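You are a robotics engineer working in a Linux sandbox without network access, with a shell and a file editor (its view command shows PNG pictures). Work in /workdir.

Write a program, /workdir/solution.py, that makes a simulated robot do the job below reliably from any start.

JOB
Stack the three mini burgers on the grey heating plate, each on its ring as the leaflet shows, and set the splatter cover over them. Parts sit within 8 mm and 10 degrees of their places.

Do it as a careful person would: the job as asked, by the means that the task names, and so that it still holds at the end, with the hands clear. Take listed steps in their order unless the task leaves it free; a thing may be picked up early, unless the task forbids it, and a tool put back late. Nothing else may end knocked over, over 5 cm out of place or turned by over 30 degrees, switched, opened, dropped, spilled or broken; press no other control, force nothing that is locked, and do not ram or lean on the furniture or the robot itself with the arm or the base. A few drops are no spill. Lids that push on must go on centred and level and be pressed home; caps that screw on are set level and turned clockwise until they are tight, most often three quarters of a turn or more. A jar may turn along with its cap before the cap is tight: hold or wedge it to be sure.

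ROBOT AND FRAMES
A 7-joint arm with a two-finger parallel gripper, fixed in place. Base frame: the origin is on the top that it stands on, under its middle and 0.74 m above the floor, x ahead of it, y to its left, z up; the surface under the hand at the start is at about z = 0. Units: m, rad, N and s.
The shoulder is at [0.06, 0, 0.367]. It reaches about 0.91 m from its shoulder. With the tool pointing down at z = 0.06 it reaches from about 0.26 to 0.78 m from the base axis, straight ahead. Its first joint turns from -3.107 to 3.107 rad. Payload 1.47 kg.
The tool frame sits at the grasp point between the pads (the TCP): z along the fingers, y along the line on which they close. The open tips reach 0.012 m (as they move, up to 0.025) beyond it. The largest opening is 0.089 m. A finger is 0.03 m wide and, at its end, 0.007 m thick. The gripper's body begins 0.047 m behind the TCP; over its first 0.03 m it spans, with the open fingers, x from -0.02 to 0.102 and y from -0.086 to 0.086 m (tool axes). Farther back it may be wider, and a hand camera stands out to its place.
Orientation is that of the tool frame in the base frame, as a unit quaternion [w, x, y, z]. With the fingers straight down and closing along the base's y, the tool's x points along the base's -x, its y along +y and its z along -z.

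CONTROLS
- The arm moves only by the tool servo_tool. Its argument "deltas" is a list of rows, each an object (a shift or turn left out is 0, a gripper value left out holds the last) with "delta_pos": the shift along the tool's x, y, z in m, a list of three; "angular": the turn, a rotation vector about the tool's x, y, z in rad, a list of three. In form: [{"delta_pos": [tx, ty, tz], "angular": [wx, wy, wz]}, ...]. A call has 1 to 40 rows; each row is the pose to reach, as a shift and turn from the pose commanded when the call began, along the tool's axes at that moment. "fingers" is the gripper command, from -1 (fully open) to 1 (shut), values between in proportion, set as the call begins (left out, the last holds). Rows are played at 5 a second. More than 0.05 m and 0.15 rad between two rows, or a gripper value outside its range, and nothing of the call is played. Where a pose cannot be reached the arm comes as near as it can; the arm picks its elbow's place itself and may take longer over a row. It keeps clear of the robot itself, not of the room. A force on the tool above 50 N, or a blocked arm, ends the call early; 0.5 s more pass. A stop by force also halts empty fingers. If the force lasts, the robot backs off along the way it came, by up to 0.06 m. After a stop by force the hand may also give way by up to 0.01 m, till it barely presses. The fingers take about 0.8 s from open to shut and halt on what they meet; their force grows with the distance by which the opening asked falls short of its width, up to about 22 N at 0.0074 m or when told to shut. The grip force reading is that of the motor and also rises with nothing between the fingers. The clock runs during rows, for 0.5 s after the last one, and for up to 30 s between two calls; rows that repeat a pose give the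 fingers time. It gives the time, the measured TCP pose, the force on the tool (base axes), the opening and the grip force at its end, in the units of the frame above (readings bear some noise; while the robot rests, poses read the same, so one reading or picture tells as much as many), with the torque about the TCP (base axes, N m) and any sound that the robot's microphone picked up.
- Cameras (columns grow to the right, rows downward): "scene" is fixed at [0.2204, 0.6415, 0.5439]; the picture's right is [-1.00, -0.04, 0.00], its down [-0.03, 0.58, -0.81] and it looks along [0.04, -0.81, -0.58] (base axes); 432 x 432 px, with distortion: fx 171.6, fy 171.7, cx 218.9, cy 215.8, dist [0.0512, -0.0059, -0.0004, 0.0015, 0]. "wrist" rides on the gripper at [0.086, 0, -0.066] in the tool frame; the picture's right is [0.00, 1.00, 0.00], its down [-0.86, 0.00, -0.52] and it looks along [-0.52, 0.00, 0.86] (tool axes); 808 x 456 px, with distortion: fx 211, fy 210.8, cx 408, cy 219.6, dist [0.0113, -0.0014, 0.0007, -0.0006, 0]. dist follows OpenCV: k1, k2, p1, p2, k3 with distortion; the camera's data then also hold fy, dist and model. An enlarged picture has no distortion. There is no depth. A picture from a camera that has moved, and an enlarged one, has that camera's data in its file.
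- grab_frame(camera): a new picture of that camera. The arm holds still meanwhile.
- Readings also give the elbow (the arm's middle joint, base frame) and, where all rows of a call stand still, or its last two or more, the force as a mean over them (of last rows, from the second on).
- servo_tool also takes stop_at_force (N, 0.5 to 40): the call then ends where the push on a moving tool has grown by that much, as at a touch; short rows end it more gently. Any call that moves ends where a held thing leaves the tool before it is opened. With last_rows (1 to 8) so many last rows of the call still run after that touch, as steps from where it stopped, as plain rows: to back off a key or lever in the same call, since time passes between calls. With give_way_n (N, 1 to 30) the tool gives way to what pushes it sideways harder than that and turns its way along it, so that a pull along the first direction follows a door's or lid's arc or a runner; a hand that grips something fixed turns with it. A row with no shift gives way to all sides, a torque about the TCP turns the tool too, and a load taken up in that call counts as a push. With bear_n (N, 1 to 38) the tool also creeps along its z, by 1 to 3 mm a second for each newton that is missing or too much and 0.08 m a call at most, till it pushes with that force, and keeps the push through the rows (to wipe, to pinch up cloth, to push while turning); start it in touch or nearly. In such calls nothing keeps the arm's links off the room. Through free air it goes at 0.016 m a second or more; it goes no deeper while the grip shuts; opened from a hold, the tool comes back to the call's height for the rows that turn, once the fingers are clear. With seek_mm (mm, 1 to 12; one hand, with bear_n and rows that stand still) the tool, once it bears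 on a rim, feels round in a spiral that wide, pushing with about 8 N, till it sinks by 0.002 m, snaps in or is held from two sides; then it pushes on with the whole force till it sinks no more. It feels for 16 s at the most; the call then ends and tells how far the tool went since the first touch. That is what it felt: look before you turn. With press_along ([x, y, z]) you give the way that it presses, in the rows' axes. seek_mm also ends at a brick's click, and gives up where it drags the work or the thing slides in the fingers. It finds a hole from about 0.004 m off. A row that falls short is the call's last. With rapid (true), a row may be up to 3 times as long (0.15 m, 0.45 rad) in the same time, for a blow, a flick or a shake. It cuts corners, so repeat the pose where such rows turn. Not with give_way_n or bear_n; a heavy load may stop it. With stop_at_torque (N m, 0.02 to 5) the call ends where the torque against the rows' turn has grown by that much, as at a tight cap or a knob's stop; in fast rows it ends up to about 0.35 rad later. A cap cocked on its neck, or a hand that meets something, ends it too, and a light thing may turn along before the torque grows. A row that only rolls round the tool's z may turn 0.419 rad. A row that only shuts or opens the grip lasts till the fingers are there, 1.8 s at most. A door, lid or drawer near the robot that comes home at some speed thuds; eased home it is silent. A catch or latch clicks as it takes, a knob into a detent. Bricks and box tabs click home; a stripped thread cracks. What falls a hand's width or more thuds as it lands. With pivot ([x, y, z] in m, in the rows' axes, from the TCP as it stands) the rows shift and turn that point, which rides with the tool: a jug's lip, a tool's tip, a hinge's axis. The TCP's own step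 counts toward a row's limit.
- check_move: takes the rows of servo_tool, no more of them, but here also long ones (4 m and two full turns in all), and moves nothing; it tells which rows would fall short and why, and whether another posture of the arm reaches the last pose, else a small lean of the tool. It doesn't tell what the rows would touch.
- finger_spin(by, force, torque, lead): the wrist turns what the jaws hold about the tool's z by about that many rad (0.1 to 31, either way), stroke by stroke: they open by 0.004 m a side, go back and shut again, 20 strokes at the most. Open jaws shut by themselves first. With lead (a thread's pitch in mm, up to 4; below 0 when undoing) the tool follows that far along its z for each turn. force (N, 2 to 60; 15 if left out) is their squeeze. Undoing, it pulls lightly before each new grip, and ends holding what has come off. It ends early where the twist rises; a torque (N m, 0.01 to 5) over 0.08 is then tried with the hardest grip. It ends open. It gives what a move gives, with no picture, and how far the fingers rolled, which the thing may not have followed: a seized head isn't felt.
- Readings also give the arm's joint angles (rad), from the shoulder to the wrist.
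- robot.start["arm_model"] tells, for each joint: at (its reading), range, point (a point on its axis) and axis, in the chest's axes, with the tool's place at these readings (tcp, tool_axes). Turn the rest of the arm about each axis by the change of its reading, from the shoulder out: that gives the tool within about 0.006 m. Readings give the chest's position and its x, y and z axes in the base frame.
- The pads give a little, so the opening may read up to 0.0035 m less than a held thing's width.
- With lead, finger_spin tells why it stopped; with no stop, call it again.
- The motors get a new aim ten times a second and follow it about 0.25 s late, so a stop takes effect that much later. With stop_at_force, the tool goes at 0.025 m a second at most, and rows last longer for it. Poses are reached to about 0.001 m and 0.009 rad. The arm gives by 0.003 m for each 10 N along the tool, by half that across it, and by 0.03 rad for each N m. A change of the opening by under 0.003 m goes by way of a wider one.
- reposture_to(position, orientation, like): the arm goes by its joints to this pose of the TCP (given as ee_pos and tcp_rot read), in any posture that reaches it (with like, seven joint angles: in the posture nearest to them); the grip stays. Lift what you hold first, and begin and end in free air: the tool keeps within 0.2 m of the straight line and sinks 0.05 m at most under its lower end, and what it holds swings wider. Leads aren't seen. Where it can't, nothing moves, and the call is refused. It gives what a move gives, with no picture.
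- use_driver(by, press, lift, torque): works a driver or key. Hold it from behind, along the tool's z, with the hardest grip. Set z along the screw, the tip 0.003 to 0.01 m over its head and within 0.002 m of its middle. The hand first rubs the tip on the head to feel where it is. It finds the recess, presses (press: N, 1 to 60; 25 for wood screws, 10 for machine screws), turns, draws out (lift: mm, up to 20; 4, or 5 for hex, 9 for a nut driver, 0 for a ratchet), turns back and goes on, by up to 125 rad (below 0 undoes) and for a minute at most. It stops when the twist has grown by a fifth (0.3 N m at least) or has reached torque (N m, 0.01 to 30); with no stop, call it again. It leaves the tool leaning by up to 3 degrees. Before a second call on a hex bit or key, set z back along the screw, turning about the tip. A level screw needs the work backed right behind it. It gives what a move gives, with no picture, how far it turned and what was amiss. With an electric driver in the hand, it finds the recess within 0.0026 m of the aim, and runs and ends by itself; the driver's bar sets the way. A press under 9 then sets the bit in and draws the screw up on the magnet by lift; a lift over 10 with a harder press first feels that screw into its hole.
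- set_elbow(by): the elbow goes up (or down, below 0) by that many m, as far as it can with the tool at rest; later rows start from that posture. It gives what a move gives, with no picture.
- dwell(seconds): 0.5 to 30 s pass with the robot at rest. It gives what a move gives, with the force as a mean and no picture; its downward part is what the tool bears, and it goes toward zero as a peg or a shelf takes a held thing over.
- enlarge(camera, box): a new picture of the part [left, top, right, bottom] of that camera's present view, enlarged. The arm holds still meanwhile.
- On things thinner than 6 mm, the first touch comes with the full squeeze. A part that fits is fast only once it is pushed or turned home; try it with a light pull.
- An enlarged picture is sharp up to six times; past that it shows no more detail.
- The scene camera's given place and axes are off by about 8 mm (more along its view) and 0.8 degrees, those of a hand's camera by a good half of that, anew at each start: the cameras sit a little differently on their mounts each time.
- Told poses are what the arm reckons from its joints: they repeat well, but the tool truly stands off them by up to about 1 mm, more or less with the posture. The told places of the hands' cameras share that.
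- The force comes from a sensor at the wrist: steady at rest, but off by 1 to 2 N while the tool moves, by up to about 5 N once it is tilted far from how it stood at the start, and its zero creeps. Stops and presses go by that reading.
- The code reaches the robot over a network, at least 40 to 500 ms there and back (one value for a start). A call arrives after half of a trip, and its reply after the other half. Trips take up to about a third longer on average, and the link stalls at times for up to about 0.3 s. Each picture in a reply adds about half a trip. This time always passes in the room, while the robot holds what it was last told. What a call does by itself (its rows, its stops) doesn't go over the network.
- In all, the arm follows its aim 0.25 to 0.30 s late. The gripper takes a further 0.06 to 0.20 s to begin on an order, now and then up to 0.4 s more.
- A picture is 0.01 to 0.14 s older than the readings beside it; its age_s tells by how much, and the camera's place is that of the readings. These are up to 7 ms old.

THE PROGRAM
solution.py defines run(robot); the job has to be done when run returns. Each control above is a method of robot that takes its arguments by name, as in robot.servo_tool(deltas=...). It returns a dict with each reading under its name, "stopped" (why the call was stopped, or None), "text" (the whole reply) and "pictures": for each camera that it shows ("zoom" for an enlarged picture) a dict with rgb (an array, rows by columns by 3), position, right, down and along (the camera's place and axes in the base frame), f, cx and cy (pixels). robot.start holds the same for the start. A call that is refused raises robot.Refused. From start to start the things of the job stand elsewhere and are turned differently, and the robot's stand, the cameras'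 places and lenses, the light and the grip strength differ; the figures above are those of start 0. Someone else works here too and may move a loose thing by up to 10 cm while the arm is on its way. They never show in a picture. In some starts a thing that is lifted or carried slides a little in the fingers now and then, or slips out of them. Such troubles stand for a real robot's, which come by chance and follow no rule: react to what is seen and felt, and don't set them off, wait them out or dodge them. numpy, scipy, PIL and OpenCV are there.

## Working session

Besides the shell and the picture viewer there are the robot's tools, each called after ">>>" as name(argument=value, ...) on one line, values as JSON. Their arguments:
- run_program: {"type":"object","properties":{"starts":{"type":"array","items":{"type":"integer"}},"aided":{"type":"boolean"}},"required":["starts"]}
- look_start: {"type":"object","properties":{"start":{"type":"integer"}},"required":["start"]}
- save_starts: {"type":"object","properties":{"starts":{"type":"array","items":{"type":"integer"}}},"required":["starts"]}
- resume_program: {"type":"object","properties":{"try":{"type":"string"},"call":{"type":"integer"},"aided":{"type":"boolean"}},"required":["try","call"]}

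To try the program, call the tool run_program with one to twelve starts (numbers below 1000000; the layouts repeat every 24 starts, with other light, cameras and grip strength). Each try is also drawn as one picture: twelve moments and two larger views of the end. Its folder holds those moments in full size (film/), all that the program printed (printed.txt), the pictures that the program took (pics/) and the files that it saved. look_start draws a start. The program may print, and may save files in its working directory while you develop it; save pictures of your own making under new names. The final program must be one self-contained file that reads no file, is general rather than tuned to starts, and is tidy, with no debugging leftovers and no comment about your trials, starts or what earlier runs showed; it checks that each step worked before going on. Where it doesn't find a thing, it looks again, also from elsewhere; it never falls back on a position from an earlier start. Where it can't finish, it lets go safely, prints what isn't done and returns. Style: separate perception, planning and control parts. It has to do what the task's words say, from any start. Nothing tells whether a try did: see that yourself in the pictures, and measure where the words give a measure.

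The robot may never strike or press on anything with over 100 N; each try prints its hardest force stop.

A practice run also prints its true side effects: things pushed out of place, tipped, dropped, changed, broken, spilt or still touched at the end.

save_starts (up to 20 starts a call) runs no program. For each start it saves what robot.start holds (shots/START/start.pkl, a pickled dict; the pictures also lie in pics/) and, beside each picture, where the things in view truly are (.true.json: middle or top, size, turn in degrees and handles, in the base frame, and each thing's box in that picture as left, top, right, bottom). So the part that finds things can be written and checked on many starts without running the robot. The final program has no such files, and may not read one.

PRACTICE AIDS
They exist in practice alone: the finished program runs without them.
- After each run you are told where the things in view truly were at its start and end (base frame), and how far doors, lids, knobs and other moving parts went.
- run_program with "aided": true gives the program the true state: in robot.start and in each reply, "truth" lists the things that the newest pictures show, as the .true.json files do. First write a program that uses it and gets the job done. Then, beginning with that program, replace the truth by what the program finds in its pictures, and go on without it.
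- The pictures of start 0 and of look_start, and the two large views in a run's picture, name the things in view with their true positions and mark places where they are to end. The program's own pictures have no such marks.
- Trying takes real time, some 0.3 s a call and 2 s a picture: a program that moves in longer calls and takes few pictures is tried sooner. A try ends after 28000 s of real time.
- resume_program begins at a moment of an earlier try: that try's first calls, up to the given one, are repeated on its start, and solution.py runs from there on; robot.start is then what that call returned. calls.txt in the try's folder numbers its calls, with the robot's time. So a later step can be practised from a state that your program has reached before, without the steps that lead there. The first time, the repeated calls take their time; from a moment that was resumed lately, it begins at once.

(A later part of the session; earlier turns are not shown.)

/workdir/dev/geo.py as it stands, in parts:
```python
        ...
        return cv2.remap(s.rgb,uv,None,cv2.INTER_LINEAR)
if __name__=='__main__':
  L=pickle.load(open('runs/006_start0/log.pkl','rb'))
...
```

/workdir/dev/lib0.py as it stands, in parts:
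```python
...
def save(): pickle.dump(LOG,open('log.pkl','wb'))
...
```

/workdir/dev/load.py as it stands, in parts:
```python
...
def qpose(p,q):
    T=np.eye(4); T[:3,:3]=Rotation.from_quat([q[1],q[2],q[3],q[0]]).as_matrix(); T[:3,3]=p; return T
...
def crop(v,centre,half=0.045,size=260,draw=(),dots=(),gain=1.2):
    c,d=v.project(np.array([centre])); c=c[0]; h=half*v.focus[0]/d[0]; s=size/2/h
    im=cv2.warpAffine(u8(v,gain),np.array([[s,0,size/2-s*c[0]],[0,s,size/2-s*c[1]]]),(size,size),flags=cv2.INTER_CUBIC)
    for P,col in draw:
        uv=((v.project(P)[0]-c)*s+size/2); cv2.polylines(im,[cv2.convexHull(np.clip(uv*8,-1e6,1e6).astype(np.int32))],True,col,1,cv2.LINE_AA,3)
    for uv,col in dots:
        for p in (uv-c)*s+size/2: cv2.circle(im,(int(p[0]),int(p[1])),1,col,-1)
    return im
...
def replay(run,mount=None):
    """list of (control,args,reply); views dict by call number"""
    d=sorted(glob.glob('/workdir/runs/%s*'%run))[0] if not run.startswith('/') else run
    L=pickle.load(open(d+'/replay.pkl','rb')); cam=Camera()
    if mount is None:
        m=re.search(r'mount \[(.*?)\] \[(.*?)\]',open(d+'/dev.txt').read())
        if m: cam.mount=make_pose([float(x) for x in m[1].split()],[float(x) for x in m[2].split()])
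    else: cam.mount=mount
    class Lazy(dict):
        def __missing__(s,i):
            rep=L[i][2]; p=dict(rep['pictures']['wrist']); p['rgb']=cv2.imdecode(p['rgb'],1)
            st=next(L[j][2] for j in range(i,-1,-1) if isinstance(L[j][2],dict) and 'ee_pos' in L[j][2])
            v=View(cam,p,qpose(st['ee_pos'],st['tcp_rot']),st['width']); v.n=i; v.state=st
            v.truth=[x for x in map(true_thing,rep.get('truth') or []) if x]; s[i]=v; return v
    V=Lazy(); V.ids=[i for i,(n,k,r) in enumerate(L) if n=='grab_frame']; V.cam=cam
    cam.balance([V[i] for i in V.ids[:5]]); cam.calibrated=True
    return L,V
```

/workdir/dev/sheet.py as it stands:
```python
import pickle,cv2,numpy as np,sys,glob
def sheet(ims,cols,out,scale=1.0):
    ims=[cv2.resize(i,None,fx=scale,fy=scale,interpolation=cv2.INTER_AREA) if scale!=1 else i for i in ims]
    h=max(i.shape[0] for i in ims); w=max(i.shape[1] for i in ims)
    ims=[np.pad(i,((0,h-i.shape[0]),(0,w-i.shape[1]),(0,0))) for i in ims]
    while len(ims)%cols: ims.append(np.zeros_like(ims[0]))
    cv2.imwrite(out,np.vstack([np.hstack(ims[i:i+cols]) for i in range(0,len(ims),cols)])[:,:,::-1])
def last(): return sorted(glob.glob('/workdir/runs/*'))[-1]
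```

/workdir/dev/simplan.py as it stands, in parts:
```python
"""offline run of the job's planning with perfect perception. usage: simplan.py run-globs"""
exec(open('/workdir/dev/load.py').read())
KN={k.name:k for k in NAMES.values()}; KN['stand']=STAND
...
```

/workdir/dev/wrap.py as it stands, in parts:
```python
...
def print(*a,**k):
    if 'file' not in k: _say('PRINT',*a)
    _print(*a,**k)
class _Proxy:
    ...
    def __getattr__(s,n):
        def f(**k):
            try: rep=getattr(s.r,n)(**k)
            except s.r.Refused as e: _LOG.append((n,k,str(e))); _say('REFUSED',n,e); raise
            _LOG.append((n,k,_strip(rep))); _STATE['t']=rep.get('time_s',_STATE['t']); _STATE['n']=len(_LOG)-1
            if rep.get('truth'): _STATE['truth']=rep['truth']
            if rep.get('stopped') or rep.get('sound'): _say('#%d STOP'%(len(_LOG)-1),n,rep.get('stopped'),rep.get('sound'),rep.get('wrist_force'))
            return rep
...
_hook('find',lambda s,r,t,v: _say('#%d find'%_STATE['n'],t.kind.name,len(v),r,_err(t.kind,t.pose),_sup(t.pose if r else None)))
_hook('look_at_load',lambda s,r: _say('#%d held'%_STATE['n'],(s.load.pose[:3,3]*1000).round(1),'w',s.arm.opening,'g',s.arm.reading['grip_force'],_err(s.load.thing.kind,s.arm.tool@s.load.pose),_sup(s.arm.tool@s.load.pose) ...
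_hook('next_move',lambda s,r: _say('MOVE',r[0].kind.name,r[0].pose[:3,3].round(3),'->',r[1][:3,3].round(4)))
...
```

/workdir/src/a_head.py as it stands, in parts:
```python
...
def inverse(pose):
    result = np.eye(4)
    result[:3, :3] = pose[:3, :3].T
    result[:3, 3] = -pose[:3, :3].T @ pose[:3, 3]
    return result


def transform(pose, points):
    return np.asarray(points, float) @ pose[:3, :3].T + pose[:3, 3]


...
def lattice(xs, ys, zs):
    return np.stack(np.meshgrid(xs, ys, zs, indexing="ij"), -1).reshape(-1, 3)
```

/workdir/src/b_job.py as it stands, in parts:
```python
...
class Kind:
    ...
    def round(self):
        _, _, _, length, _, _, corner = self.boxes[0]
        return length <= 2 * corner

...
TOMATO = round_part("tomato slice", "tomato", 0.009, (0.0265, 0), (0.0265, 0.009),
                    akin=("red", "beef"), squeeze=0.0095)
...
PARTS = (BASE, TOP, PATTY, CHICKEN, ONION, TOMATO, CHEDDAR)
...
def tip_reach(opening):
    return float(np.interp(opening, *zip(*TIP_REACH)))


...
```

```bash
cd /workdir && stat -c '%y %n' runs/019_start*/replay.pkl | cut -c12-19,36- | tr '\n' ' '; echo; cat > /tmp/sq.py <<'EOF'
import glob,re,sys,collections
for d in sorted(sum((glob.glob('/workdir/runs/%s*'%a) for a in sys.argv[1:]),[])):
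    R=collections.defaultdict(list); k=None
    for l in open(d+'/dev.txt'):
        m=re.search(r'find (.*?) \d (True|False)',l)
        if m: k=m[1]
        m=re.search(r'squeeze (\S+) (\S+) (\S+)',l)
        if m: R[k].append('%.1f/%s'%(float(m[2])*1000,m[3]))
        m=re.search(r'held .* w (\S+) g (\S+)',l)
        if m: R[k][-1]+='>%.1f/%s'%(float(m[1])*1000,m[2])
    print(d[-11:],' | '.join('%s: %s'%(k,' '.join(R[k])) for k in ('bun base','bun top','tomato slice','cheddar square') ))
EOF
python /tmp/sq.py 018 019; cat > /tmp/t7.py <<'EOF'
exec(open('/workdir/dev/load.py').read())
L,V=replay('019_start50')
for i in range(281,290):
    n,k,r=L[i]
    if n!='grab_frame': print(i,n,{a:b for a,b in k.items() if a!='deltas' and a!='like'},len(k.get('deltas',[])),r['time_s'],r['ee_pos'],r['width'],r['grip_force'],r['wrist_force'],r['stopped'])
ims=[]
for i in (281,290,293,364,374,383,392,397):
    v=V[i]; t=[t for t in v.truth if t.kind is TOMATO][0]; ims.append(crop(v,t.centre,0.05,300))
from PIL import Image
Image.fromarray(np.vstack([np.hstack(ims[:4]),np.hstack(ims[4:])])).save('/tmp/a.png')
print([t for t in L[293][2]['truth'] if 'tomato' in t['name']])
EOF
python /tmp/t7.py
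```

```text
22:17:45 runs/019_start49/replay.pkl 22:26:45 runs/019_start50/replay.pkl 22:20:47 runs/019_start51/replay.pkl 22:18:28 runs/019_start52/replay.pkl 22:23:59 runs/019_start56/replay.pkl 22:17:24 runs/019_start57/replay.pkl 22:17:58 runs/019_start58/replay.pkl 22:27:35 runs/019_start59/replay.pkl 22:36:52 runs/019_start60/replay.pkl 22:20:12 runs/019_start67/replay.pkl 22:17:37 runs/019_start68/replay.pkl 22:19:06 runs/019_start71/replay.pkl 
/018_start0 bun base: 46.6/4.7>46.6/4.1 46.6/4.8>46.6/4.4 46.6/4.7>46.2/3.9 | bun top: 46.2/5.5>46.2/4.7 46.2/5.3>46.2/4.8 45.9/5.2>45.9/4.9 | tomato slice: 44.8/3.9>44.8/3.6 | cheddar square: 48.5/3.9>48.5/4.9 48.5/5.5>48.5/5.7 48.5/4.0>48.5/4.3
/018_start1 bun base: 47.2/3.9>47.2/3.9 47.2/4.7>46.8/3.8 46.8/4.4>46.8/4.2 | bun top:  | tomato slice: 44.9/3.5>44.9/3.4 | cheddar square: 48.4/4.2>48.4/4.6 48.4/4.9>48.4/5.4 48.4/5.0>48.4/4.3
018_start17 bun base: 46.4/5.0>46.0/4.3 46.7/4.2>46.4/4.4 46.7/5.0>46.4/4.3 | bun top: 46.0/5.4>46.0/5.1 46.0/4.9>46.0/5.4 46.0/5.0>46.0/5.7 | tomato slice: 44.5/4.4 45.2/4.0>45.2/3.5 | cheddar square: 48.5/4.3>48.1/6.5 48.5/4.5>48.5/4.6 48.5/5.7>48.5/5.3
/018_start7 bun base: 46.7/5.3>46.7/4.8 46.7/5.4>46.4/4.7 46.7/5.0>46.4/4.9 | bun top: 45.5/3.9>45.5/3.7 46.4/6.1>46.1/5.2 45.5/4.5>45.5/4.0 46.4/5.3>46.4/4.9 | tomato slice: 44.7/4.1>44.4/4.0 | cheddar square: 48.4/4.2>48.4/3.7 48.4/4.6>48.4/4.4 48.4/5.1>48.4/4.8
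019_start49 bun base: 46.5/5.2>46.5/5.2 46.5/5.6>46.5/4.4 46.5/5.6>46.5/5.0 | bun top: 45.1/5.7>45.1/5.0 45.6/6.0>45.6/5.3 45.6/5.8>45.6/6.0 | tomato slice: 44.5/3.9>44.5/3.6 | cheddar square: 48.4/4.7>47.9/5.1 47.9/5.7>47.9/6.0 47.9/5.2>47.9/5.8
019_start50 bun base: 46.4/4.9>46.4/5.4 46.8/4.6>46.4/4.9 46.4/4.9>46.0/4.7 | bun top: 45.6/5.2>45.6/5.8 46.8/4.3>46.0/5.8 45.1/3.6>45.6/4.4 | tomato slice: 46.8/0.0 44.7/3.9 44.3/2.2 44.3/4.2>44.3/4.2 | cheddar square: 48.1/5.1>48.1/5.2 48.1/6.7>48.1/6.2 48.3/4.9>48.3/4.7
019_start51 bun base: 46.8/4.1>46.8/4.5 46.5/5.2>46.5/5.0 46.8/5.2>46.5/5.2 | bun top: 45.9/5.2>45.9/4.5 45.9/4.2>45.9/4.5 45.6/4.7>45.6/5.1 45.9/4.5>45.9/4.4 | tomato slice: 45.6/4.2>45.6/3.3 | cheddar square: 48.3/5.3>48.3/5.2 48.3/4.6>48.3/4.9 48.0/5.2>48.0/5.4
019_start52 bun base: 47.4/4.5>46.6/4.4 46.6/4.6>46.6/4.9 46.2/4.9>46.2/4.5 | bun top: 45.9/4.1>45.9/3.9 46.2/5.7>45.9/5.6 45.9/5.7>45.9/5.8 | tomato slice: 45.5/4.1>45.1/3.7 | cheddar square: 48.5/4.7>48.5/4.7 48.5/4.8>48.5/5.2 48.5/5.6>48.5/5.8
019_start56 bun base: 47.2/4.8>46.8/3.7 44.0/0.0 46.8/4.8>46.4/4.0 47.2/4.0>47.2/4.3 | bun top: 46.4/5.4>46.4/5.1 | tomato slice: 45.6/3.5>45.6/2.9 | cheddar square: 48.4/5.1>48.4/4.5 48.4/4.9>48.4/4.9 48.4/5.5
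019_start57 bun base: 46.9/4.8>46.9/4.5 47.2/5.1>46.9/4.3 47.2/5.0>46.9/4.4 | bun top: 45.9/4.0>45.9/4.1 46.9/5.2>46.9/5.0 46.5/6.0>46.5/5.4 45.9/4.4>45.9/3.7 | tomato slice: 45.2/3.8>45.2/3.4 | cheddar square: 48.8/4.3>48.8/4.6 48.8/3.9>48.5/3.9 48.5/4.4>48.5/4.3
019_start58 bun base: 46.8/5.4>46.8/3.9 46.8/5.5>46.4/4.5 46.4/5.6>46.4/4.1 | bun top: 46.0/5.1>46.0/4.4 46.4/5.5>46.4/6.5 45.6/4.4>45.6/4.9 | tomato slice: 45.1/3.6>44.3/3.8 | cheddar square: 48.3/5.4>48.3/5.8 48.3/3.8>48.3/4.2 48.3/5.8>48.3/5.0
019_start59 bun base: 46.3/4.9>46.3/4.7 46.3/4.1>46.3/4.8 46.3/5.0>46.3/5.1 | bun top: 44.5/0.7 45.2/4.7>45.2/4.7 45.5/5.7>45.5/5.5 44.5/20.4 45.2/3.3>44.7/3.9 | tomato slice: 44.5/4.7>44.5/4.1 | cheddar square: 48.1/5.8>48.1/5.9 48.1/5.6 48.4/5.2>48.4/4.6 48.1/6.3>48.1/6.7
019_start60 bun base: 46.4/5.4>46.4/4.7 46.7/5.3>46.4/3.7 47.3/4.2>47.3/4.2 | bun top: 46.4/4.3>46.4/4.8 46.4/5.7>46.4/5.3 45.6/4.0>45.6/4.4 | tomato slice: 45.6/3.6>45.6/4.0 | cheddar square: 47.9/5.3>47.9/5.2 48.5/4.0>48.5/4.2 48.5/4.8>48.5/4.9
019_start67 bun base: 46.9/5.3>46.2/3.8 47.3/4.8>47.3/3.9 47.3/5.0>47.3/3.7 | bun top: 46.2/4.6>46.2/4.1 46.9/4.6>46.9/4.4 46.9/4.5>46.9/4.5 | tomato slice: 45.6/3.8>45.6/3.9 45.6/4.4>45.2/4.3 | cheddar square: 48.3/4.3>48.3/4.1 48.3/4.2>48.3/5.0 48.3/4.6>48.3/4.3
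019_start68 bun base: 46.8/4.7>46.8/4.8 47.2/3.5>46.8/3.6 46.8/4.9>46.8/4.1 | bun top: 46.8/5.6>46.8/5.0 46.4/5.1>46.4/4.0 46.1/4.3>46.1/3.3 | tomato slice: 45.7/3.1>45.7/3.5 | cheddar square: 48.2/4.9>48.2/4.3 48.2/4.9>48.2/4.7 48.2/4.9>48.2/5.3
019_start71 bun base: 46.4/5.2>46.4/4.4 47.3/4.6>46.7/4.7 46.7/5.0>46.7/4.0 | bun top: 45.6/5.0>45.6/5.4 45.9/4.5>45.9/4.1 45.6/4.8>45.6/4.9 | tomato slice: 45.6/3.2>45.6/3.5 | cheddar square: 48.3/5.8>48.3/4.9 48.3/4.9>48.3/4.9 48.1/5.6>48.1/5.8
282 servo_tool {} 1 432.3 [0.089, -0.2781, 0.0653] 0.0685 0.1 [0.1, -0.6, -0.1] None
283 servo_tool {'stop_at_force': 3.5} 14 435.7 [0.088, -0.2719, 0.0266] 0.0685 0.1 [0.2, -0.1, 0.2] None
284 servo_tool {'fingers': 0.022471910112359605} 3 437.9 [0.0881, -0.2718, 0.0263] 0.0468 0.0 [0.1, -0.6, 0.1] None
285 servo_tool {} 2 438.7 [0.0878, -0.2733, 0.0268] 0.0456 2.6 [0.4, -0.9, 0.5] stopped in row 1: the held thing left the tool; the commanded pose is now the measured one
286 servo_tool {} 2 440.3 [0.0889, -0.2788, 0.0747] 0.0456 0.0 [0.0, -0.1, -0.1] None
287 reposture_to {'position': [0.2380790124690272, -0.04188057950187607, 0.11479357677805196], 'orientation': [-0.0366569905470911, 0.864131066475112, -0.49769498276478674, -0.06506511451903171]} 0 441.5 [0.0888, -0.2789, 0.0747] 0.0433 0.0 [0.2, -0.3, 0.1] the held thing left the tool; the commanded pose is now the measured one
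288 servo_tool {'fingers': -0.5505617977528092} 1 442.7 [0.0888, -0.2788, 0.0747] 0.0693 0.0 [0.1, -0.3, 0.1] None
289 servo_tool {} 4 448.2 [0.0283, -0.2942, 0.1263] 0.0693 0.0 [-0.2, -0.2, 0.0] None
[{'name': 'tomato slice', 'centre': [0.082, -0.276, 0.005], 'size': [0.053, 0.053, 0.009], 'yaw': -7.0, 'tilt': 0, 'foot_top_z': [0.0, 0.009]}]
```

View /tmp/a.png

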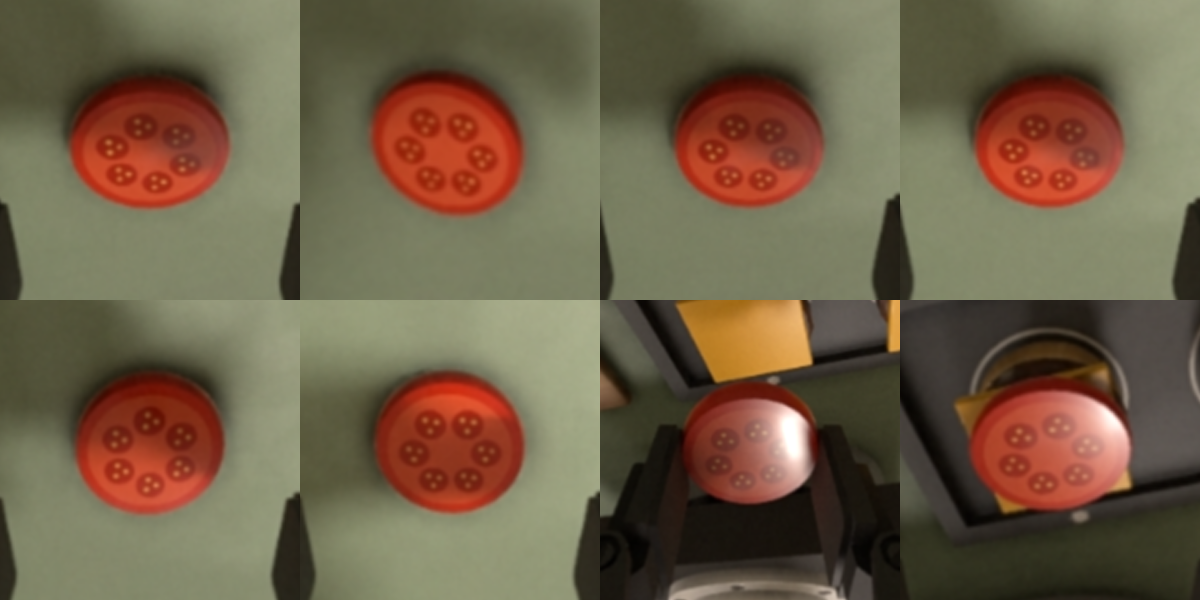

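```bash
cd /workdir && awk '$1>660 && $1<830' runs/019_start59/dev.txt | grep -v -E " place |adopted" | cut -c1-170 | head -48; cat > /tmp/t8.py <<'EOF'
exec(open('/workdir/dev/load.py').read())
def show(run,rng):
    L,V=replay(run)
    for i in rng:
        n,k,r=L[i]
        if n!='grab_frame' and isinstance(r,dict): print(i,n,{a:round(b,3) for a,b in k.items() if a in('fingers','stop_at_force')},len(k.get('deltas',[])),r['time_s'],r['ee_pos'],r['width'],r['grip_force'],r['wrist_force'],(r['stopped'] or '')[:50],r.get('sound'))
    return L,V
if __name__=='__main__':
    L,V=show('019_start59',range(440,449)); print(L[444][2]['text'])
EOF
python /tmp/t8.py
```

```text
 662.1 let go twist 1.24 [ 0.35  0.29  0.02  2.68 -2.7  -0.19  1.21] [0.6, -0.3, 0.1]
 663.3 #379 find tomato slice 1 True at [0.2276 0.1244 0.042 ] tilt 0 ERR [-0.4 -0.6 -0. ] true tilt 0 sup 0.98 sight 1.00
 663.3 MOVE bun top [0.287 0.353 0.001] -> [0.228  0.1232 0.047 ]
 673.1 #382 find bun top 1 True at [0.2871 0.3523 0.0122] tilt 0 ERR [ 1.1 -1.7  0.2] true tilt 0 sup 1.00 sight 1.00
 678.1 #385 find bun top 1 True at [0.2863 0.3525 0.0124] tilt 0 ERR [ 0.3 -1.5  0.4] true tilt 0 sup 1.00 sight 1.00
 678.1 #385 find bun top 2 True at [0.2867 0.3527 0.0126] tilt 0 ERR [ 0.7 -1.3  0.6] true tilt 0 sup 0.98 sight 1.00
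 678.1 grip twist 0.57 lean -0.30 in hand [ 6.5 -0.  26.8]
 686.8 squeeze 0.0440 0.0445 0.7
 688.4 let go twist 0.57 [ 1.08  0.62 -0.02  2.14 -0.22  0.67 -0.32] [0.6, -0.5, 0.7]
 688.4 PRINT Trouble: the bun top is not in the hand.
 688.4 MOVE bun top [0.286 0.353 0.   ] -> [0.228  0.1232 0.047 ]
 695.5 #392 find bun top 1 True at [0.2847 0.3525 0.012 ] tilt 0 ERR [-0.3 -0.5 -0. ] true tilt 0 sup 1.00 sight 1.00
 700.1 #395 find bun top 1 True at [0.2853 0.3521 0.0121] tilt 0 ERR [ 0.3 -0.9  0.1] true tilt 0 sup 1.00 sight 1.00
 700.1 #395 find bun top 2 True at [0.285  0.3525 0.0122] tilt 0 ERR [ 0.  -0.5  0.2] true tilt 0 sup 1.00 sight 1.00
 700.1 grip twist 0.31 lean -0.00 in hand [ 0.  -0.  24.1]
 709.3 squeeze 0.0440 0.0452 4.7
 714.1 REFUSED reposture_to it found no way there; nothing moved
 728.3 #412 held [-1.  -0.2 24.2] w 0.0452 g 4.7 at [0.2286 0.1224 0.1091] tilt 4 ERR [-0.4 -0.6  0.1] true tilt 1 sup 0.91 sight 0.34
 734.2 let go twist -0.33 [ 0.71  0.21  0.18  2.75  2.53 -0.15 -1.96] [0.6, -0.3, 0.5]
 735.7 #417 find bun top 1 True at [0.2292 0.123  0.0587] tilt 0 ERR [-0.8  0.  -0.3] true tilt 0 sup 0.73 sight 1.00
 735.7 MOVE bun top [0.214 0.434 0.   ] -> [0.291  0.0648 0.05  ]
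 743.6 #420 find bun top 1 True at [0.2149 0.4332 0.0122] tilt 0 ERR [ 0.9 -0.8  0.2] true tilt 0 sup 1.00 sight 1.00
 747.3 #423 find bun top 1 True at [0.2142 0.4332 0.0123] tilt 0 ERR [ 0.2 -0.8  0.3] true tilt 0 sup 1.00 sight 1.00
 747.3 #423 find bun top 2 True at [0.2145 0.4333 0.0125] tilt 0 ERR [ 0.5 -0.7  0.5] true tilt 0 sup 1.00 sight 1.00
 747.3 grip twist -0.18 lean -0.15 in hand [ 0.7  0.  26.2]
 755.5 squeeze 0.0440 0.0455 5.7
 760.2 #430 held [ 0.2  0.1 26.8] w 0.0455 g 5.5 at [0.2908 0.0639 0.1116] tilt 3 ERR [-1.2 -0.1  0.6] true tilt 0 sup 0.96 sight 0.38
 766.0 let go twist 0.03 [ 0.25  0.05  0.02  2.96  0.02  0.24 -0.05] [0.8, -0.4, 0.8]
 767.2 #435 find bun top 1 True at [0.2919 0.0646 0.062 ] tilt 0 ERR [-0.1 -0.4  0. ] true tilt 0 sup 0.81 sight 1.00
 767.2 MOVE bun top [0.07  0.569 0.   ] -> [0.3541 0.0063 0.053 ]
 771.9 #438 find bun top 1 True at [0.0703 0.5682 0.0121] tilt 0 ERR [ 0.3 -0.8  0.1] true tilt 0 sup 1.00 sight 1.00
 775.9 #441 find bun top 1 True at [0.0707 0.5683 0.0122] tilt 0 ERR [ 0.7 -0.7  0.2] true tilt 0 sup 0.95 sight 1.00
 775.9 #441 find bun top 2 True at [0.0705 0.5683 0.0124] tilt 0 ERR [ 0.5 -0.7  0.4] true tilt 0 sup 0.99 sight 1.00
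 775.9 grip twist 0.02 lean -0.00 in hand [ 0.   0.  24.1]
 783.4 squeeze 0.0440 0.0445 20.4
 784.5 #445 STOP servo_tool stopped in row 2: the held thing left the tool; the commanded pose is now the measured one None [0.7, 1.3, 2.2]
 786.4 #446 STOP servo_tool stopped in row 2: the held thing left the tool; the commanded pose is now the measured one None [0.8, -0.3, 0.2]
 787.7 let go twist 0.02 [ 1.5   0.72  0.06  1.82 -0.06  0.62  0.02] [0.8, -0.4, 0.2]
 787.7 PRINT Trouble: the bun top is not in the hand.
 787.7 MOVE bun top [0.071 0.565 0.   ] -> [0.3541 0.0063 0.053 ]
 789.6 #449 find bun top 1 True at [0.0854 0.5866 0.0119] tilt 0 ERR [ 0.4 -0.4 -0.1] true tilt 0 sup 0.88 sight 1.00
 793.6 #452 find bun top 1 True at [0.0858 0.5862 0.0118] tilt 0 ERR [ 0.8 -0.8 -0.2] true tilt 0 sup 0.75 sight 1.00
 793.6 #452 find bun top 2 True at [0.0855 0.5865 0.0118] tilt 0 ERR [ 0.5 -0.5 -0.2] true tilt 0 sup 0.80 sight 1.00
 793.6 grip twist -0.19 lean -0.00 in hand [ 0.   0.  24.1]
 801.5 squeeze 0.0440 0.0452 3.3
 809.0 #460 held [-1.7 -0.2 24.4] w 0.0447 g 3.9 at [0.3536 0.0067 0.1151] tilt 3 ERR [-1.4 -0.3  0.1] true tilt 1 sup 0.91 sight 0.34
 814.7 let go twist 0.02 [ 0.04  0.12 -0.03  2.9  -0.05  0.06  0.03] [0.4, -0.6, 0.3]
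 816.9 #465 find bun top 1 True at [0.356  0.0059 0.065 ] tilt 0 ERR [-0.  -0.1  0. ] true tilt 0 sup 0.77 sight 1.00
440 servo_tool {} 4 775.9 [0.0706, 0.5681, 0.0647] 0.0723 0.0 [0.8, -0.3, 0.5]  None
442 servo_tool {} 1 777.4 [0.0705, 0.5688, 0.0634] 0.0723 0.1 [0.7, -0.4, 0.3]  None
443 servo_tool {'stop_at_force': 3.5} 14 781.1 [0.0708, 0.568, 0.0252] 0.0723 0.0 [0.8, -0.3, 0.4]  None
444 servo_tool {'fingers': 0.011} 3 783.4 [0.0703, 0.5678, 0.0257] 0.0445 20.4 [0.9, -1.0, 3.9]  None
445 servo_tool {} 2 784.5 [0.0699, 0.5696, 0.0299] 0.046 5.1 [0.7, 1.3, 2.2] stopped in row 2: the held thing left the tool; th None
446 servo_tool {} 2 786.4 [0.0711, 0.5652, 0.0705] 0.0437 0.1 [0.8, -0.3, 0.2] stopped in row 2: the held thing left the tool; th None
447 servo_tool {'fingers': -0.618} 1 787.7 [0.0712, 0.5652, 0.0704] 0.0715 0.2 [0.8, -0.4, 0.2]  None
448 servo_tool {} 4 789.6 [0.1291, 0.5493, 0.1246] 0.0715 0.1 [0.8, -0.2, 0.2]  None
time_s: 783.4
ee_pos: [0.0703, 0.5678, 0.0257]
tcp_rot: [0.001, 0.706, 0.708, 0.001]
wrist_force: [0.9, -1.0, 3.9]
mean force: [0.98, -0.32, 1.94]
torque: [0.03, 0.09, -0.04]
width: 0.0445
grip_force: 20.4
joint angles: [1.518, 0.824, 0.037, 1.782, -0.059, 0.536, 0.023]
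elbow: [0.071, 0.2499, 0.5271]
joints allow a turn about the tool's z of: [3.665, -3.665]
chest position: [-0.0, 0.0, 0.367]
chest axes: [[1.0, 0.0, 0.0], [0.0, 1.0, 0.0001], [0.0, -0.0001, 1.0]]
```

```bash
cd /workdir && cat > dev/gripstat.py <<'EOF'
exec(open('/workdir/dev/load.py').read())
want=sys.argv[1].split(',')
for d in sorted(sum((glob.glob('/workdir/runs/%s*'%a) for a in sys.argv[2:]),[])):
    L=pickle.load(open(d+'/replay.pkl','rb')); truth=None; prev=None
    for i,(n,k,r) in enumerate(L):
        if not isinstance(r,dict): continue
        if r.get('truth'): truth=r['truth']
        if n=='servo_tool' and 'fingers' in k and len(k['deltas'])>1:
            T=qpose(prev['ee_pos'],prev['tcp_rot']); tip=transform(T,(0,0,.022))
            th=min((t for t in map(true_thing,truth) if t and t.kind in PARTS),key=lambda t:np.linalg.norm(t.centre-tip))
            if th.kind.name.split()[-1] in want or th.kind.name.split()[0] in want:
                w=r['width']; low=transform(T,lattice((-.015,.015),(-w/2,w/2),[tip_reach(w)]))[:,2].min()
                off=transform(inverse(T),th.centre)
                nx=[x for x in L[i+1:i+4] if isinstance(x[2],dict) and 'width' in x[2]]
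                print(d[-7:].replace('start',''),i,th.kind.name[-5:],'ln %5.2f gap %4.1f offxy %5.1f %4.1f tilt %2d'%(np.arcsin(T[2,0]),1000*(low-th.centre[2]+th.kind.height/2),off[0]*1e3,off[1]*1e3,th.tilt),'dt %.1f w %.1f g %4.1f fz %4.1f dz %.1f'%(r['time_s']-prev['time_s'],w*1e3,r['grip_force'],r['wrist_force'][2]-prev['wrist_force'][2],1e3*(r['ee_pos'][2]-prev['ee_pos'][2])),' '.join('%.1f/%.1f'%(x[2]['width']*1e3,x[2]['grip_force']) for x in nx[:2]),'LEFT' if any('left the tool' in (x[2]['stopped'] or '') for x in nx+[L[i]]) else '')
        if 'ee_pos' in r: prev=r
EOF
python dev/gripstat.py top,tomato 018 019
```

```text
_0 228 slice ln  0.60 gap -0.1 offxy -10.1 -2.6 tilt  0 dt 2.2 w 44.8 g  3.9 fz  2.4 dz 1.3 44.8/3.5 44.8/3.4 
_0 253 n top ln -0.15 gap  0.8 offxy  -2.4  0.0 tilt  1 dt 1.6 w 46.2 g  5.5 fz  1.5 dz 0.4 46.2/4.4 46.2/4.7 
_0 270 n top ln -0.00 gap  1.1 offxy  -0.8 -0.5 tilt  0 dt 2.1 w 46.2 g  5.3 fz  2.9 dz 0.6 46.2/5.7 46.2/5.8 
_0 287 n top ln -0.20 gap -1.1 offxy  -1.0 -0.1 tilt 12 dt 2.2 w 45.9 g  5.2 fz  0.3 dz 0.2 45.9/5.0 45.9/4.8 
_0 307 n top ln  0.00 gap 34.4 offxy -158.8 -46.7 tilt  0 dt 1.6 w 24.1 g 22.1 fz -0.3 dz 0.2 24.1/21.9 24.1/22.2 
_1 250 slice ln -0.15 gap -0.9 offxy  -2.8  0.7 tilt  0 dt 1.7 w 44.9 g  3.5 fz  2.0 dz 0.9 44.9/3.4 44.9/3.0 
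17 206 slice ln  0.05 gap  1.2 offxy   3.1  0.5 tilt  0 dt 2.2 w 44.5 g  4.4 fz  3.1 dz 0.5 43.5/0.0 68.4/0.1 LEFT
17 216 slice ln -0.01 gap  1.3 offxy   2.2  0.8 tilt  0 dt 1.7 w 45.2 g  4.0 fz  1.4 dz 0.8 45.2/3.8 45.2/3.5 
17 271 n top ln -0.15 gap  1.0 offxy  -0.9  0.0 tilt  0 dt 1.7 w 46.0 g  5.4 fz  5.0 dz 1.1 46.0/4.8 46.0/5.1 
17 287 n top ln  0.00 gap  1.2 offxy  -0.2  0.6 tilt  0 dt 1.7 w 46.0 g  4.9 fz  1.4 dz 0.7 46.0/4.9 46.0/5.6 
17 304 n top ln  0.00 gap  1.7 offxy   0.7 -0.0 tilt  1 dt 1.8 w 46.0 g  5.0 fz  1.3 dz 0.4 46.0/5.2 46.0/4.7 
17 349 n top ln  0.75 gap 32.6 offxy -173.4 -44.2 tilt  0 dt 1.7 w 23.9 g 27.9 fz  0.6 dz 0.0 23.9/27.9 23.9/27.9 
_7 28 n top ln -0.00 gap  0.8 offxy  -0.2 -0.3 tilt  0 dt 1.7 w 45.5 g  3.9 fz  0.9 dz 0.3 45.5/3.7 45.5/3.7 
_7 204 slice ln  0.00 gap -0.5 offxy  -0.1 -1.0 tilt  0 dt 1.7 w 44.7 g  4.1 fz  2.4 dz 1.3 44.4/3.4 44.4/4.0 
_7 254 n top ln -0.00 gap  0.9 offxy  -1.3 -0.3 tilt  0 dt 1.7 w 46.4 g  6.1 fz  3.2 dz 1.2 46.1/5.8 46.1/5.2 
_7 270 n top ln  0.00 gap  1.0 offxy  -0.0  0.2 tilt  0 dt 1.9 w 45.5 g  4.5 fz  1.1 dz 0.9 45.5/4.6 45.5/4.1 
_7 287 n top ln  0.00 gap  1.3 offxy   0.4 -0.0 tilt  0 dt 2.2 w 46.4 g  5.3 fz  2.5 dz 0.7 46.4/5.3 46.4/5.1 
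_7 306 n top ln  0.01 gap 33.9 offxy -192.0  4.5 tilt  0 dt 1.7 w 24.1 g 28.0 fz  0.4 dz 0.0 24.1/27.8 24.1/27.7 
49 230 slice ln -0.15 gap  0.9 offxy  -2.7 -0.4 tilt  0 dt 2.2 w 44.5 g  3.9 fz  1.1 dz 0.9 44.5/3.3 44.5/3.5 
49 275 n top ln -0.15 gap -0.9 offxy  -1.1  0.6 tilt  1 dt 2.4 w 45.1 g  5.7 fz  0.4 dz 0.3 45.1/5.6 45.1/5.0 
49 291 n top ln  0.00 gap  0.6 offxy  -0.5 -0.1 tilt  0 dt 2.2 w 45.6 g  6.0 fz  0.5 dz 0.5 45.6/5.9 45.6/5.9 
49 308 n top ln -0.25 gap -2.9 offxy  -0.9 -0.1 tilt 16 dt 2.1 w 45.6 g  5.8 fz  3.0 dz 0.4 45.6/5.6 45.6/5.2 
49 328 n top ln -0.01 gap 33.4 offxy -144.4 -28.3 tilt  0 dt 1.6 w 24.1 g 28.3 fz  0.2 dz 0.1 24.1/28.2 24.1/28.0 
50 284 slice ln -0.15 gap  1.1 offxy   0.3 -0.1 tilt  0 dt 2.2 w 46.8 g  0.0 fz -0.1 dz -0.3 45.6/2.6 45.6/0.0 LEFT
50 367 slice ln -0.14 gap  0.2 offxy  -0.7  0.7 tilt  0 dt 2.1 w 44.7 g  3.9 fz  0.6 dz 0.3 44.3/2.1 69.3/0.1 LEFT
50 377 slice ln  0.00 gap  0.8 offxy  -0.8  0.4 tilt  0 dt 1.6 w 44.3 g  2.2 fz  1.4 dz 0.4 69.3/0.0 69.3/0.0 
50 386 slice ln -0.07 gap  0.1 offxy   8.0  0.7 tilt  0 dt 2.1 w 44.3 g  4.2 fz  0.6 dz 0.4 44.3/4.1 44.3/4.3 
50 438 n top ln -0.15 gap  1.5 offxy  -2.1  0.7 tilt  1 dt 2.3 w 45.6 g  5.2 fz  0.4 dz 0.4 45.6/5.7 45.6/6.1 
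50 463 n top ln -0.15 gap  2.6 offxy  -2.6  0.5 tilt  0 dt 2.1 w 46.8 g  4.3 fz  2.8 dz 0.5 46.0/5.9 46.0/6.0 
50 481 n top ln -0.22 gap -0.5 offxy  -1.1  0.7 tilt 14 dt 2.2 w 45.1 g  3.6 fz  2.4 dz 0.4 45.6/4.8 45.6/4.8 
50 502 n top ln  0.14 gap 33.0 offxy -230.3 -30.5 tilt  0 dt 1.6 w 23.9 g 20.2 fz  0.6 dz 0.1 23.9/21.0 23.9/21.0 
51 31 n top ln -0.15 gap  1.8 offxy  -0.7  0.0 tilt  0 dt 1.8 w 45.9 g  5.2 fz  0.9 dz 0.3 45.9/4.9 45.9/4.9 
51 322 slice ln  0.00 gap -0.1 offxy   0.5  0.1 tilt  0 dt 1.8 w 45.6 g  4.2 fz  2.7 dz 1.2 45.6/3.6 45.6/3.6 
51 341 n top ln  0.01 gap  0.0 offxy   0.2  0.5 tilt  0 dt 1.7 w 45.9 g  4.2 fz -0.1 dz 0.4 45.9/4.3 45.9/4.5 
51 357 n top ln -0.15 gap  0.9 offxy  -1.1  0.5 tilt  1 dt 1.8 w 45.6 g  4.7 fz  1.1 dz 0.5 45.6/4.7 45.6/4.6 
51 374 n top ln -0.15 gap  1.8 offxy  -1.4 -0.4 tilt  1 dt 1.8 w 45.9 g  4.5 fz  1.7 dz 0.7 45.9/3.8 45.9/4.4 
51 393 n top ln -0.15 gap 34.6 offxy -152.6 46.2 tilt  0 dt 1.8 w 24.0 g 28.0 fz  0.0 dz 0.0 24.0/27.6 24.0/27.5 
52 263 slice ln -0.10 gap  0.3 offxy   0.6 -0.8 tilt  0 dt 1.8 w 45.5 g  4.1 fz  2.2 dz 0.8 45.1/3.3 45.1/3.2 
52 283 n top ln -0.15 gap  1.9 offxy  -0.8 -0.8 tilt  0 dt 1.9 w 45.9 g  4.1 fz  0.6 dz 0.5 45.9/4.3 45.9/4.5 
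52 300 n top ln -0.15 gap  1.3 offxy  -0.8 -0.0 tilt  0 dt 1.8 w 46.2 g  5.7 fz  3.4 dz 1.0 45.9/5.3 45.9/5.1 
52 319 n top ln -0.31 gap -2.5 offxy   0.1 -0.9 tilt 20 dt 1.8 w 45.9 g  5.7 fz  0.6 dz 0.3 45.9/5.5 45.9/5.4 
52 339 n top ln -0.15 gap 33.0 offxy -163.1 25.6 tilt  0 dt 1.8 w 24.1 g 27.6 fz  0.4 dz 0.3 24.1/27.8 24.1/28.1 
56 30 n top ln -0.00 gap  1.2 offxy  -0.3 -1.6 tilt  0 dt 1.9 w 46.4 g  5.4 fz  2.8 dz 1.1 46.4/4.9 46.4/5.1 
56 249 slice ln  0.01 gap  0.5 offxy  -1.0 -1.0 tilt  0 dt 2.5 w 45.6 g  3.5 fz  2.7 dz 0.6 45.6/3.5 45.6/3.1 
57 30 n top ln  0.00 gap  3.4 offxy   0.2 -0.7 tilt  0 dt 1.8 w 45.9 g  4.0 fz  1.3 dz 0.3 45.9/3.8 45.9/4.1 
57 263 slice ln  0.18 gap -2.3 offxy   2.2 -0.7 tilt 15 dt 1.7 w 45.2 g  3.8 fz  1.3 dz 0.3 45.9/5.7 45.2/3.9 
57 280 n top ln  0.00 gap  0.6 offxy  -0.5  0.1 tilt  0 dt 1.6 w 46.9 g  5.2 fz  2.7 dz 1.0 46.9/4.9 46.9/4.7 
57 297 n top ln  0.00 gap  1.1 offxy  -0.9 -0.0 tilt  0 dt 2.2 w 46.5 g  6.0 fz  3.5 dz 0.9 46.5/4.9 46.5/5.1 
57 315 n top ln -0.00 gap  1.3 offxy  -0.4 -0.7 tilt  0 dt 1.6 w 45.9 g  4.4 fz  1.1 dz 0.4 45.9/3.7 45.9/4.1 
57 335 n top ln  0.00 gap 35.1 offxy -138.4 -0.2 tilt  0 dt 1.7 w 24.1 g 20.9 fz  0.7 dz 0.0 24.1/20.9 24.1/20.9 
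58 233 slice ln -0.00 gap  0.7 offxy   0.4  0.4 tilt  0 dt 1.7 w 45.1 g  3.6 fz  2.0 dz 0.7 45.1/3.0 44.3/3.8 
58 277 n top ln  0.00 gap  1.5 offxy  -1.6 -0.1 tilt  1 dt 1.9 w 46.0 g  5.1 fz  3.7 dz 0.7 46.0/4.5 46.0/4.4 
58 305 n top ln -0.30 gap -2.8 offxy  -0.7 -0.0 tilt 17 dt 1.7 w 46.4 g  5.5 fz  1.9 dz 0.9 46.4/5.6 46.4/5.6 
58 323 n top ln  0.00 gap  1.1 offxy  -1.5  0.3 tilt  0 dt 1.9 w 45.6 g  4.4 fz  0.8 dz 0.5 45.6/4.5 45.6/4.7 
58 343 n top ln  0.00 gap 33.9 offxy -137.8 16.9 tilt  0 dt 1.9 w 23.9 g 27.7 fz  0.7 dz 0.1 23.9/28.5 23.9/28.1 
59 361 slice ln  0.15 gap -0.6 offxy   1.2 -0.8 tilt  0 dt 2.3 w 44.5 g  4.7 fz  0.7 dz 1.2 44.5/4.2 44.5/3.5 
59 388 n top ln -0.31 gap  2.3 offxy   4.0  0.1 tilt  2 dt 2.3 w 44.5 g  0.7 fz  1.8 dz 0.7 72.0/0.0 72.0/0.0 
59 398 n top ln -0.00 gap  1.1 offxy   1.3 -0.6 tilt  1 dt 2.7 w 45.2 g  4.7 fz  2.8 dz 0.5 45.2/5.1 45.2/4.7 
59 426 n top ln -0.15 gap  1.2 offxy  -1.1 -0.4 tilt  0 dt 2.4 w 45.5 g  5.7 fz  0.6 dz 1.0 45.5/5.9 45.5/5.4 
59 444 n top ln -0.00 gap  1.9 offxy   1.0 -0.8 tilt  1 dt 2.3 w 44.5 g 20.4 fz  3.5 dz 0.5 46.0/5.1 43.7/0.1 LEFT
59 455 n top ln -0.00 gap  0.7 offxy  -0.1  0.1 tilt  1 dt 2.7 w 45.2 g  3.3 fz  2.1 dz 0.5 46.8/6.7 44.7/3.5 
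59 475 n top ln -0.15 gap 35.0 offxy -173.7 -56.9 tilt  0 dt 1.8 w 23.9 g 28.3 fz  0.3 dz 0.1 23.9/27.7 12.5/0.1 LEFT
59 513 n top ln -0.15 gap 33.8 offxy -186.4 -47.1 tilt  0 dt 2.0 w 23.9 g 27.9 fz  1.1 dz 0.2 23.9/28.0 23.9/28.0 
60 267 slice ln  0.60 gap  0.4 offxy  -9.0  0.6 tilt  1 dt 1.6 w 45.6 g  3.6 fz  1.2 dz 0.9 45.6/3.9 45.6/3.9 
60 287 n top ln  0.00 gap  1.5 offxy   1.7  0.3 tilt  1 dt 1.6 w 46.4 g  4.3 fz  0.6 dz 0.4 46.4/5.0 46.4/4.8 
60 304 n top ln  0.00 gap  1.4 offxy   0.5 -0.0 tilt  1 dt 1.8 w 46.4 g  5.7 fz  1.7 dz 0.7 46.4/5.5 46.4/5.1 
60 323 n top ln -0.01 gap  1.7 offxy   1.1 -0.3 tilt  0 dt 1.6 w 45.6 g  4.0 fz  1.7 dz 0.6 45.6/4.7 45.6/4.8 
67 48 slice ln  0.30 gap  0.4 offxy  -4.7 -0.4 tilt  0 dt 1.9 w 45.6 g  3.8 fz  1.1 dz 0.3 45.6/2.8 45.6/3.9 
67 239 slice ln -0.15 gap  0.7 offxy  -0.3  0.3 tilt  0 dt 1.9 w 45.6 g  4.4 fz  2.1 dz 0.6 45.6/3.6 45.2/3.8 
67 291 n top ln -0.14 gap  1.3 offxy  -0.8 -0.7 tilt  0 dt 1.9 w 46.2 g  4.6 fz  0.7 dz 0.0 46.2/4.1 46.2/4.1 
67 308 n top ln -0.00 gap  1.2 offxy   1.2 -0.1 tilt  0 dt 2.2 w 46.9 g  4.6 fz  1.6 dz 0.4 46.9/5.1 46.9/4.5 
67 327 n top ln -0.00 gap  1.2 offxy   0.4 -0.5 tilt  0 dt 1.8 w 46.9 g  4.5 fz  1.5 dz 0.8 46.9/4.0 46.9/4.1 
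67 372 n top ln  0.00 gap 30.7 offxy -157.7 47.7 tilt  0 dt 1.8 w 24.1 g 20.8 fz -0.3 dz 0.4 24.1/20.6 24.1/21.2 
68 233 slice ln -0.15 gap  0.6 offxy  -0.8 -0.1 tilt  0 dt 1.7 w 45.7 g  3.1 fz  1.6 dz 0.5 45.7/3.1 45.7/2.8 
68 270 n top ln  0.00 gap  0.4 offxy   0.1 -0.1 tilt  1 dt 1.7 w 46.8 g  5.6 fz  1.1 dz 1.1 46.8/5.2 46.8/5.0 
68 286 n top ln  0.00 gap  1.5 offxy  -0.0  0.3 tilt  0 dt 1.7 w 46.4 g  5.1 fz  1.1 dz 0.8 46.4/4.3 46.4/4.0 
68 302 n top ln  0.60 gap  1.3 offxy  -6.1 -0.3 tilt  0 dt 1.7 w 46.1 g  4.3 fz  1.2 dz 0.5 46.1/4.1 46.1/4.2 
68 322 n top ln  0.00 gap 34.4 offxy -163.9 -42.9 tilt  0 dt 1.7 w 24.1 g 24.0 fz  0.1 dz -0.1 24.1/23.9 24.1/24.1 
71 260 slice ln -0.00 gap  0.3 offxy  -2.1  0.3 tilt  0 dt 1.7 w 45.6 g  3.2 fz  1.6 dz 0.5 45.6/2.9 45.6/3.3 
71 298 n top ln -0.00 gap  1.6 offxy   0.0 -0.2 tilt  0 dt 1.7 w 45.6 g  5.0 fz  1.4 dz 0.4 45.6/4.4 45.6/5.0 
71 315 n top ln -0.15 gap  1.1 offxy  -1.6  0.1 tilt  0 dt 1.9 w 45.9 g  4.5 fz  1.2 dz 0.5 45.9/3.8 45.9/4.1 
71 331 n top ln -0.07 gap  1.7 offxy   0.6 -0.7 tilt 13 dt 1.7 w 45.6 g  4.8 fz  0.3 dz 0.4 45.6/4.8 45.6/4.1 
71 358 n top ln -0.15 gap 33.1 offxy -176.5 -74.4 tilt  0 dt 1.7 w 24.0 g 27.9 fz  0.3 dz 0.1 24.0/27.6 24.0/27.9 
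```

```bash
cd /workdir && cat dev/build.py; ls dev; cat dev/survey_only.py 2>/dev/null; cat dev/exp_profile.py | head -50
```

```text
import glob,sys
s=''.join(open(f).read() for f in sorted(glob.glob('/workdir/src/*.py')))
if 'final' not in sys.argv: s+=open('/workdir/dev/wrap.py').read()
for a in sys.argv[1:]:
    if a!='final': s+=open('/workdir/dev/%s.py'%a).read()
open('/workdir/solution.py','w').write(s); compile(s,'solution.py','exec'); print(len(s.splitlines()),'lines')
a.png
b.png
build.py
col.py
diag.py
ds.pkl
ed.py
exp_profile.py
fitstat.py
geo.py
geo2.py
gripstat.py
kin.py
label.py
lib0.py
load.py
m0.png
m1.png
m2.png
mont.py
mount0.npy
plot.py
sheet.py
simplan.py
survey_only.py
tab.py
tones
tplot.py
train.py
truth.py
wrap.py

def _work(self):
    try: self.survey()
    except Trouble as t: _say('TROUBLE',t)
Job.work=_work; Job.report=lambda s: None

def _work(self):
    a=self.arm; self.survey(); sc=self.scene
    strong=a.robot.start['ee_pos'][1]<0 and abs(sc.plate.pose[1,3]+.2)<.02
    plan={BASE:[(.048,.045),(.046,.042),(.030,)],TOP:[(.047,.044),(.045,.041),(.030,)],TOMATO:[(.047,.045,.040)],PATTY:[(.045,)],ONION:[(.045,)],CHICKEN:[(.045,)],CHEDDAR:[(.043,)]}
    if not strong: plan={BASE:[(.046,.043),(.040,)],TOP:[(.045,.042),(.039,)],TOMATO:[(.046,.043)],PATTY:[(.0505,)],CHEDDAR:[(.0455,)]}
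    for kind,rows in plan.items():
        for t,asks in zip([p for p in sc.loose if p.kind is kind],rows):
            try:
                g=self.approach(t,None); self.go(backed(g,ABOVE)); a.feel_to(g)
            except Trouble as e: _say(e); continue
            for ask in asks:
                out=[]; a.set_fingers(ask,1); out.append((a.opening,a.reading['grip_force']))
                for s in (.5,.5,2): a.call('dwell',seconds=s); out.append((a.opening,a.reading['grip_force']))
                _say('SQ',kind.name,t.pose[:2,3].round(2),ask,out); a.set_fingers(kind.width+.016,1)
            a.slide(backed(g,HOVER)); a.look()
Job.work=_work; Job.report=lambda s: None
```

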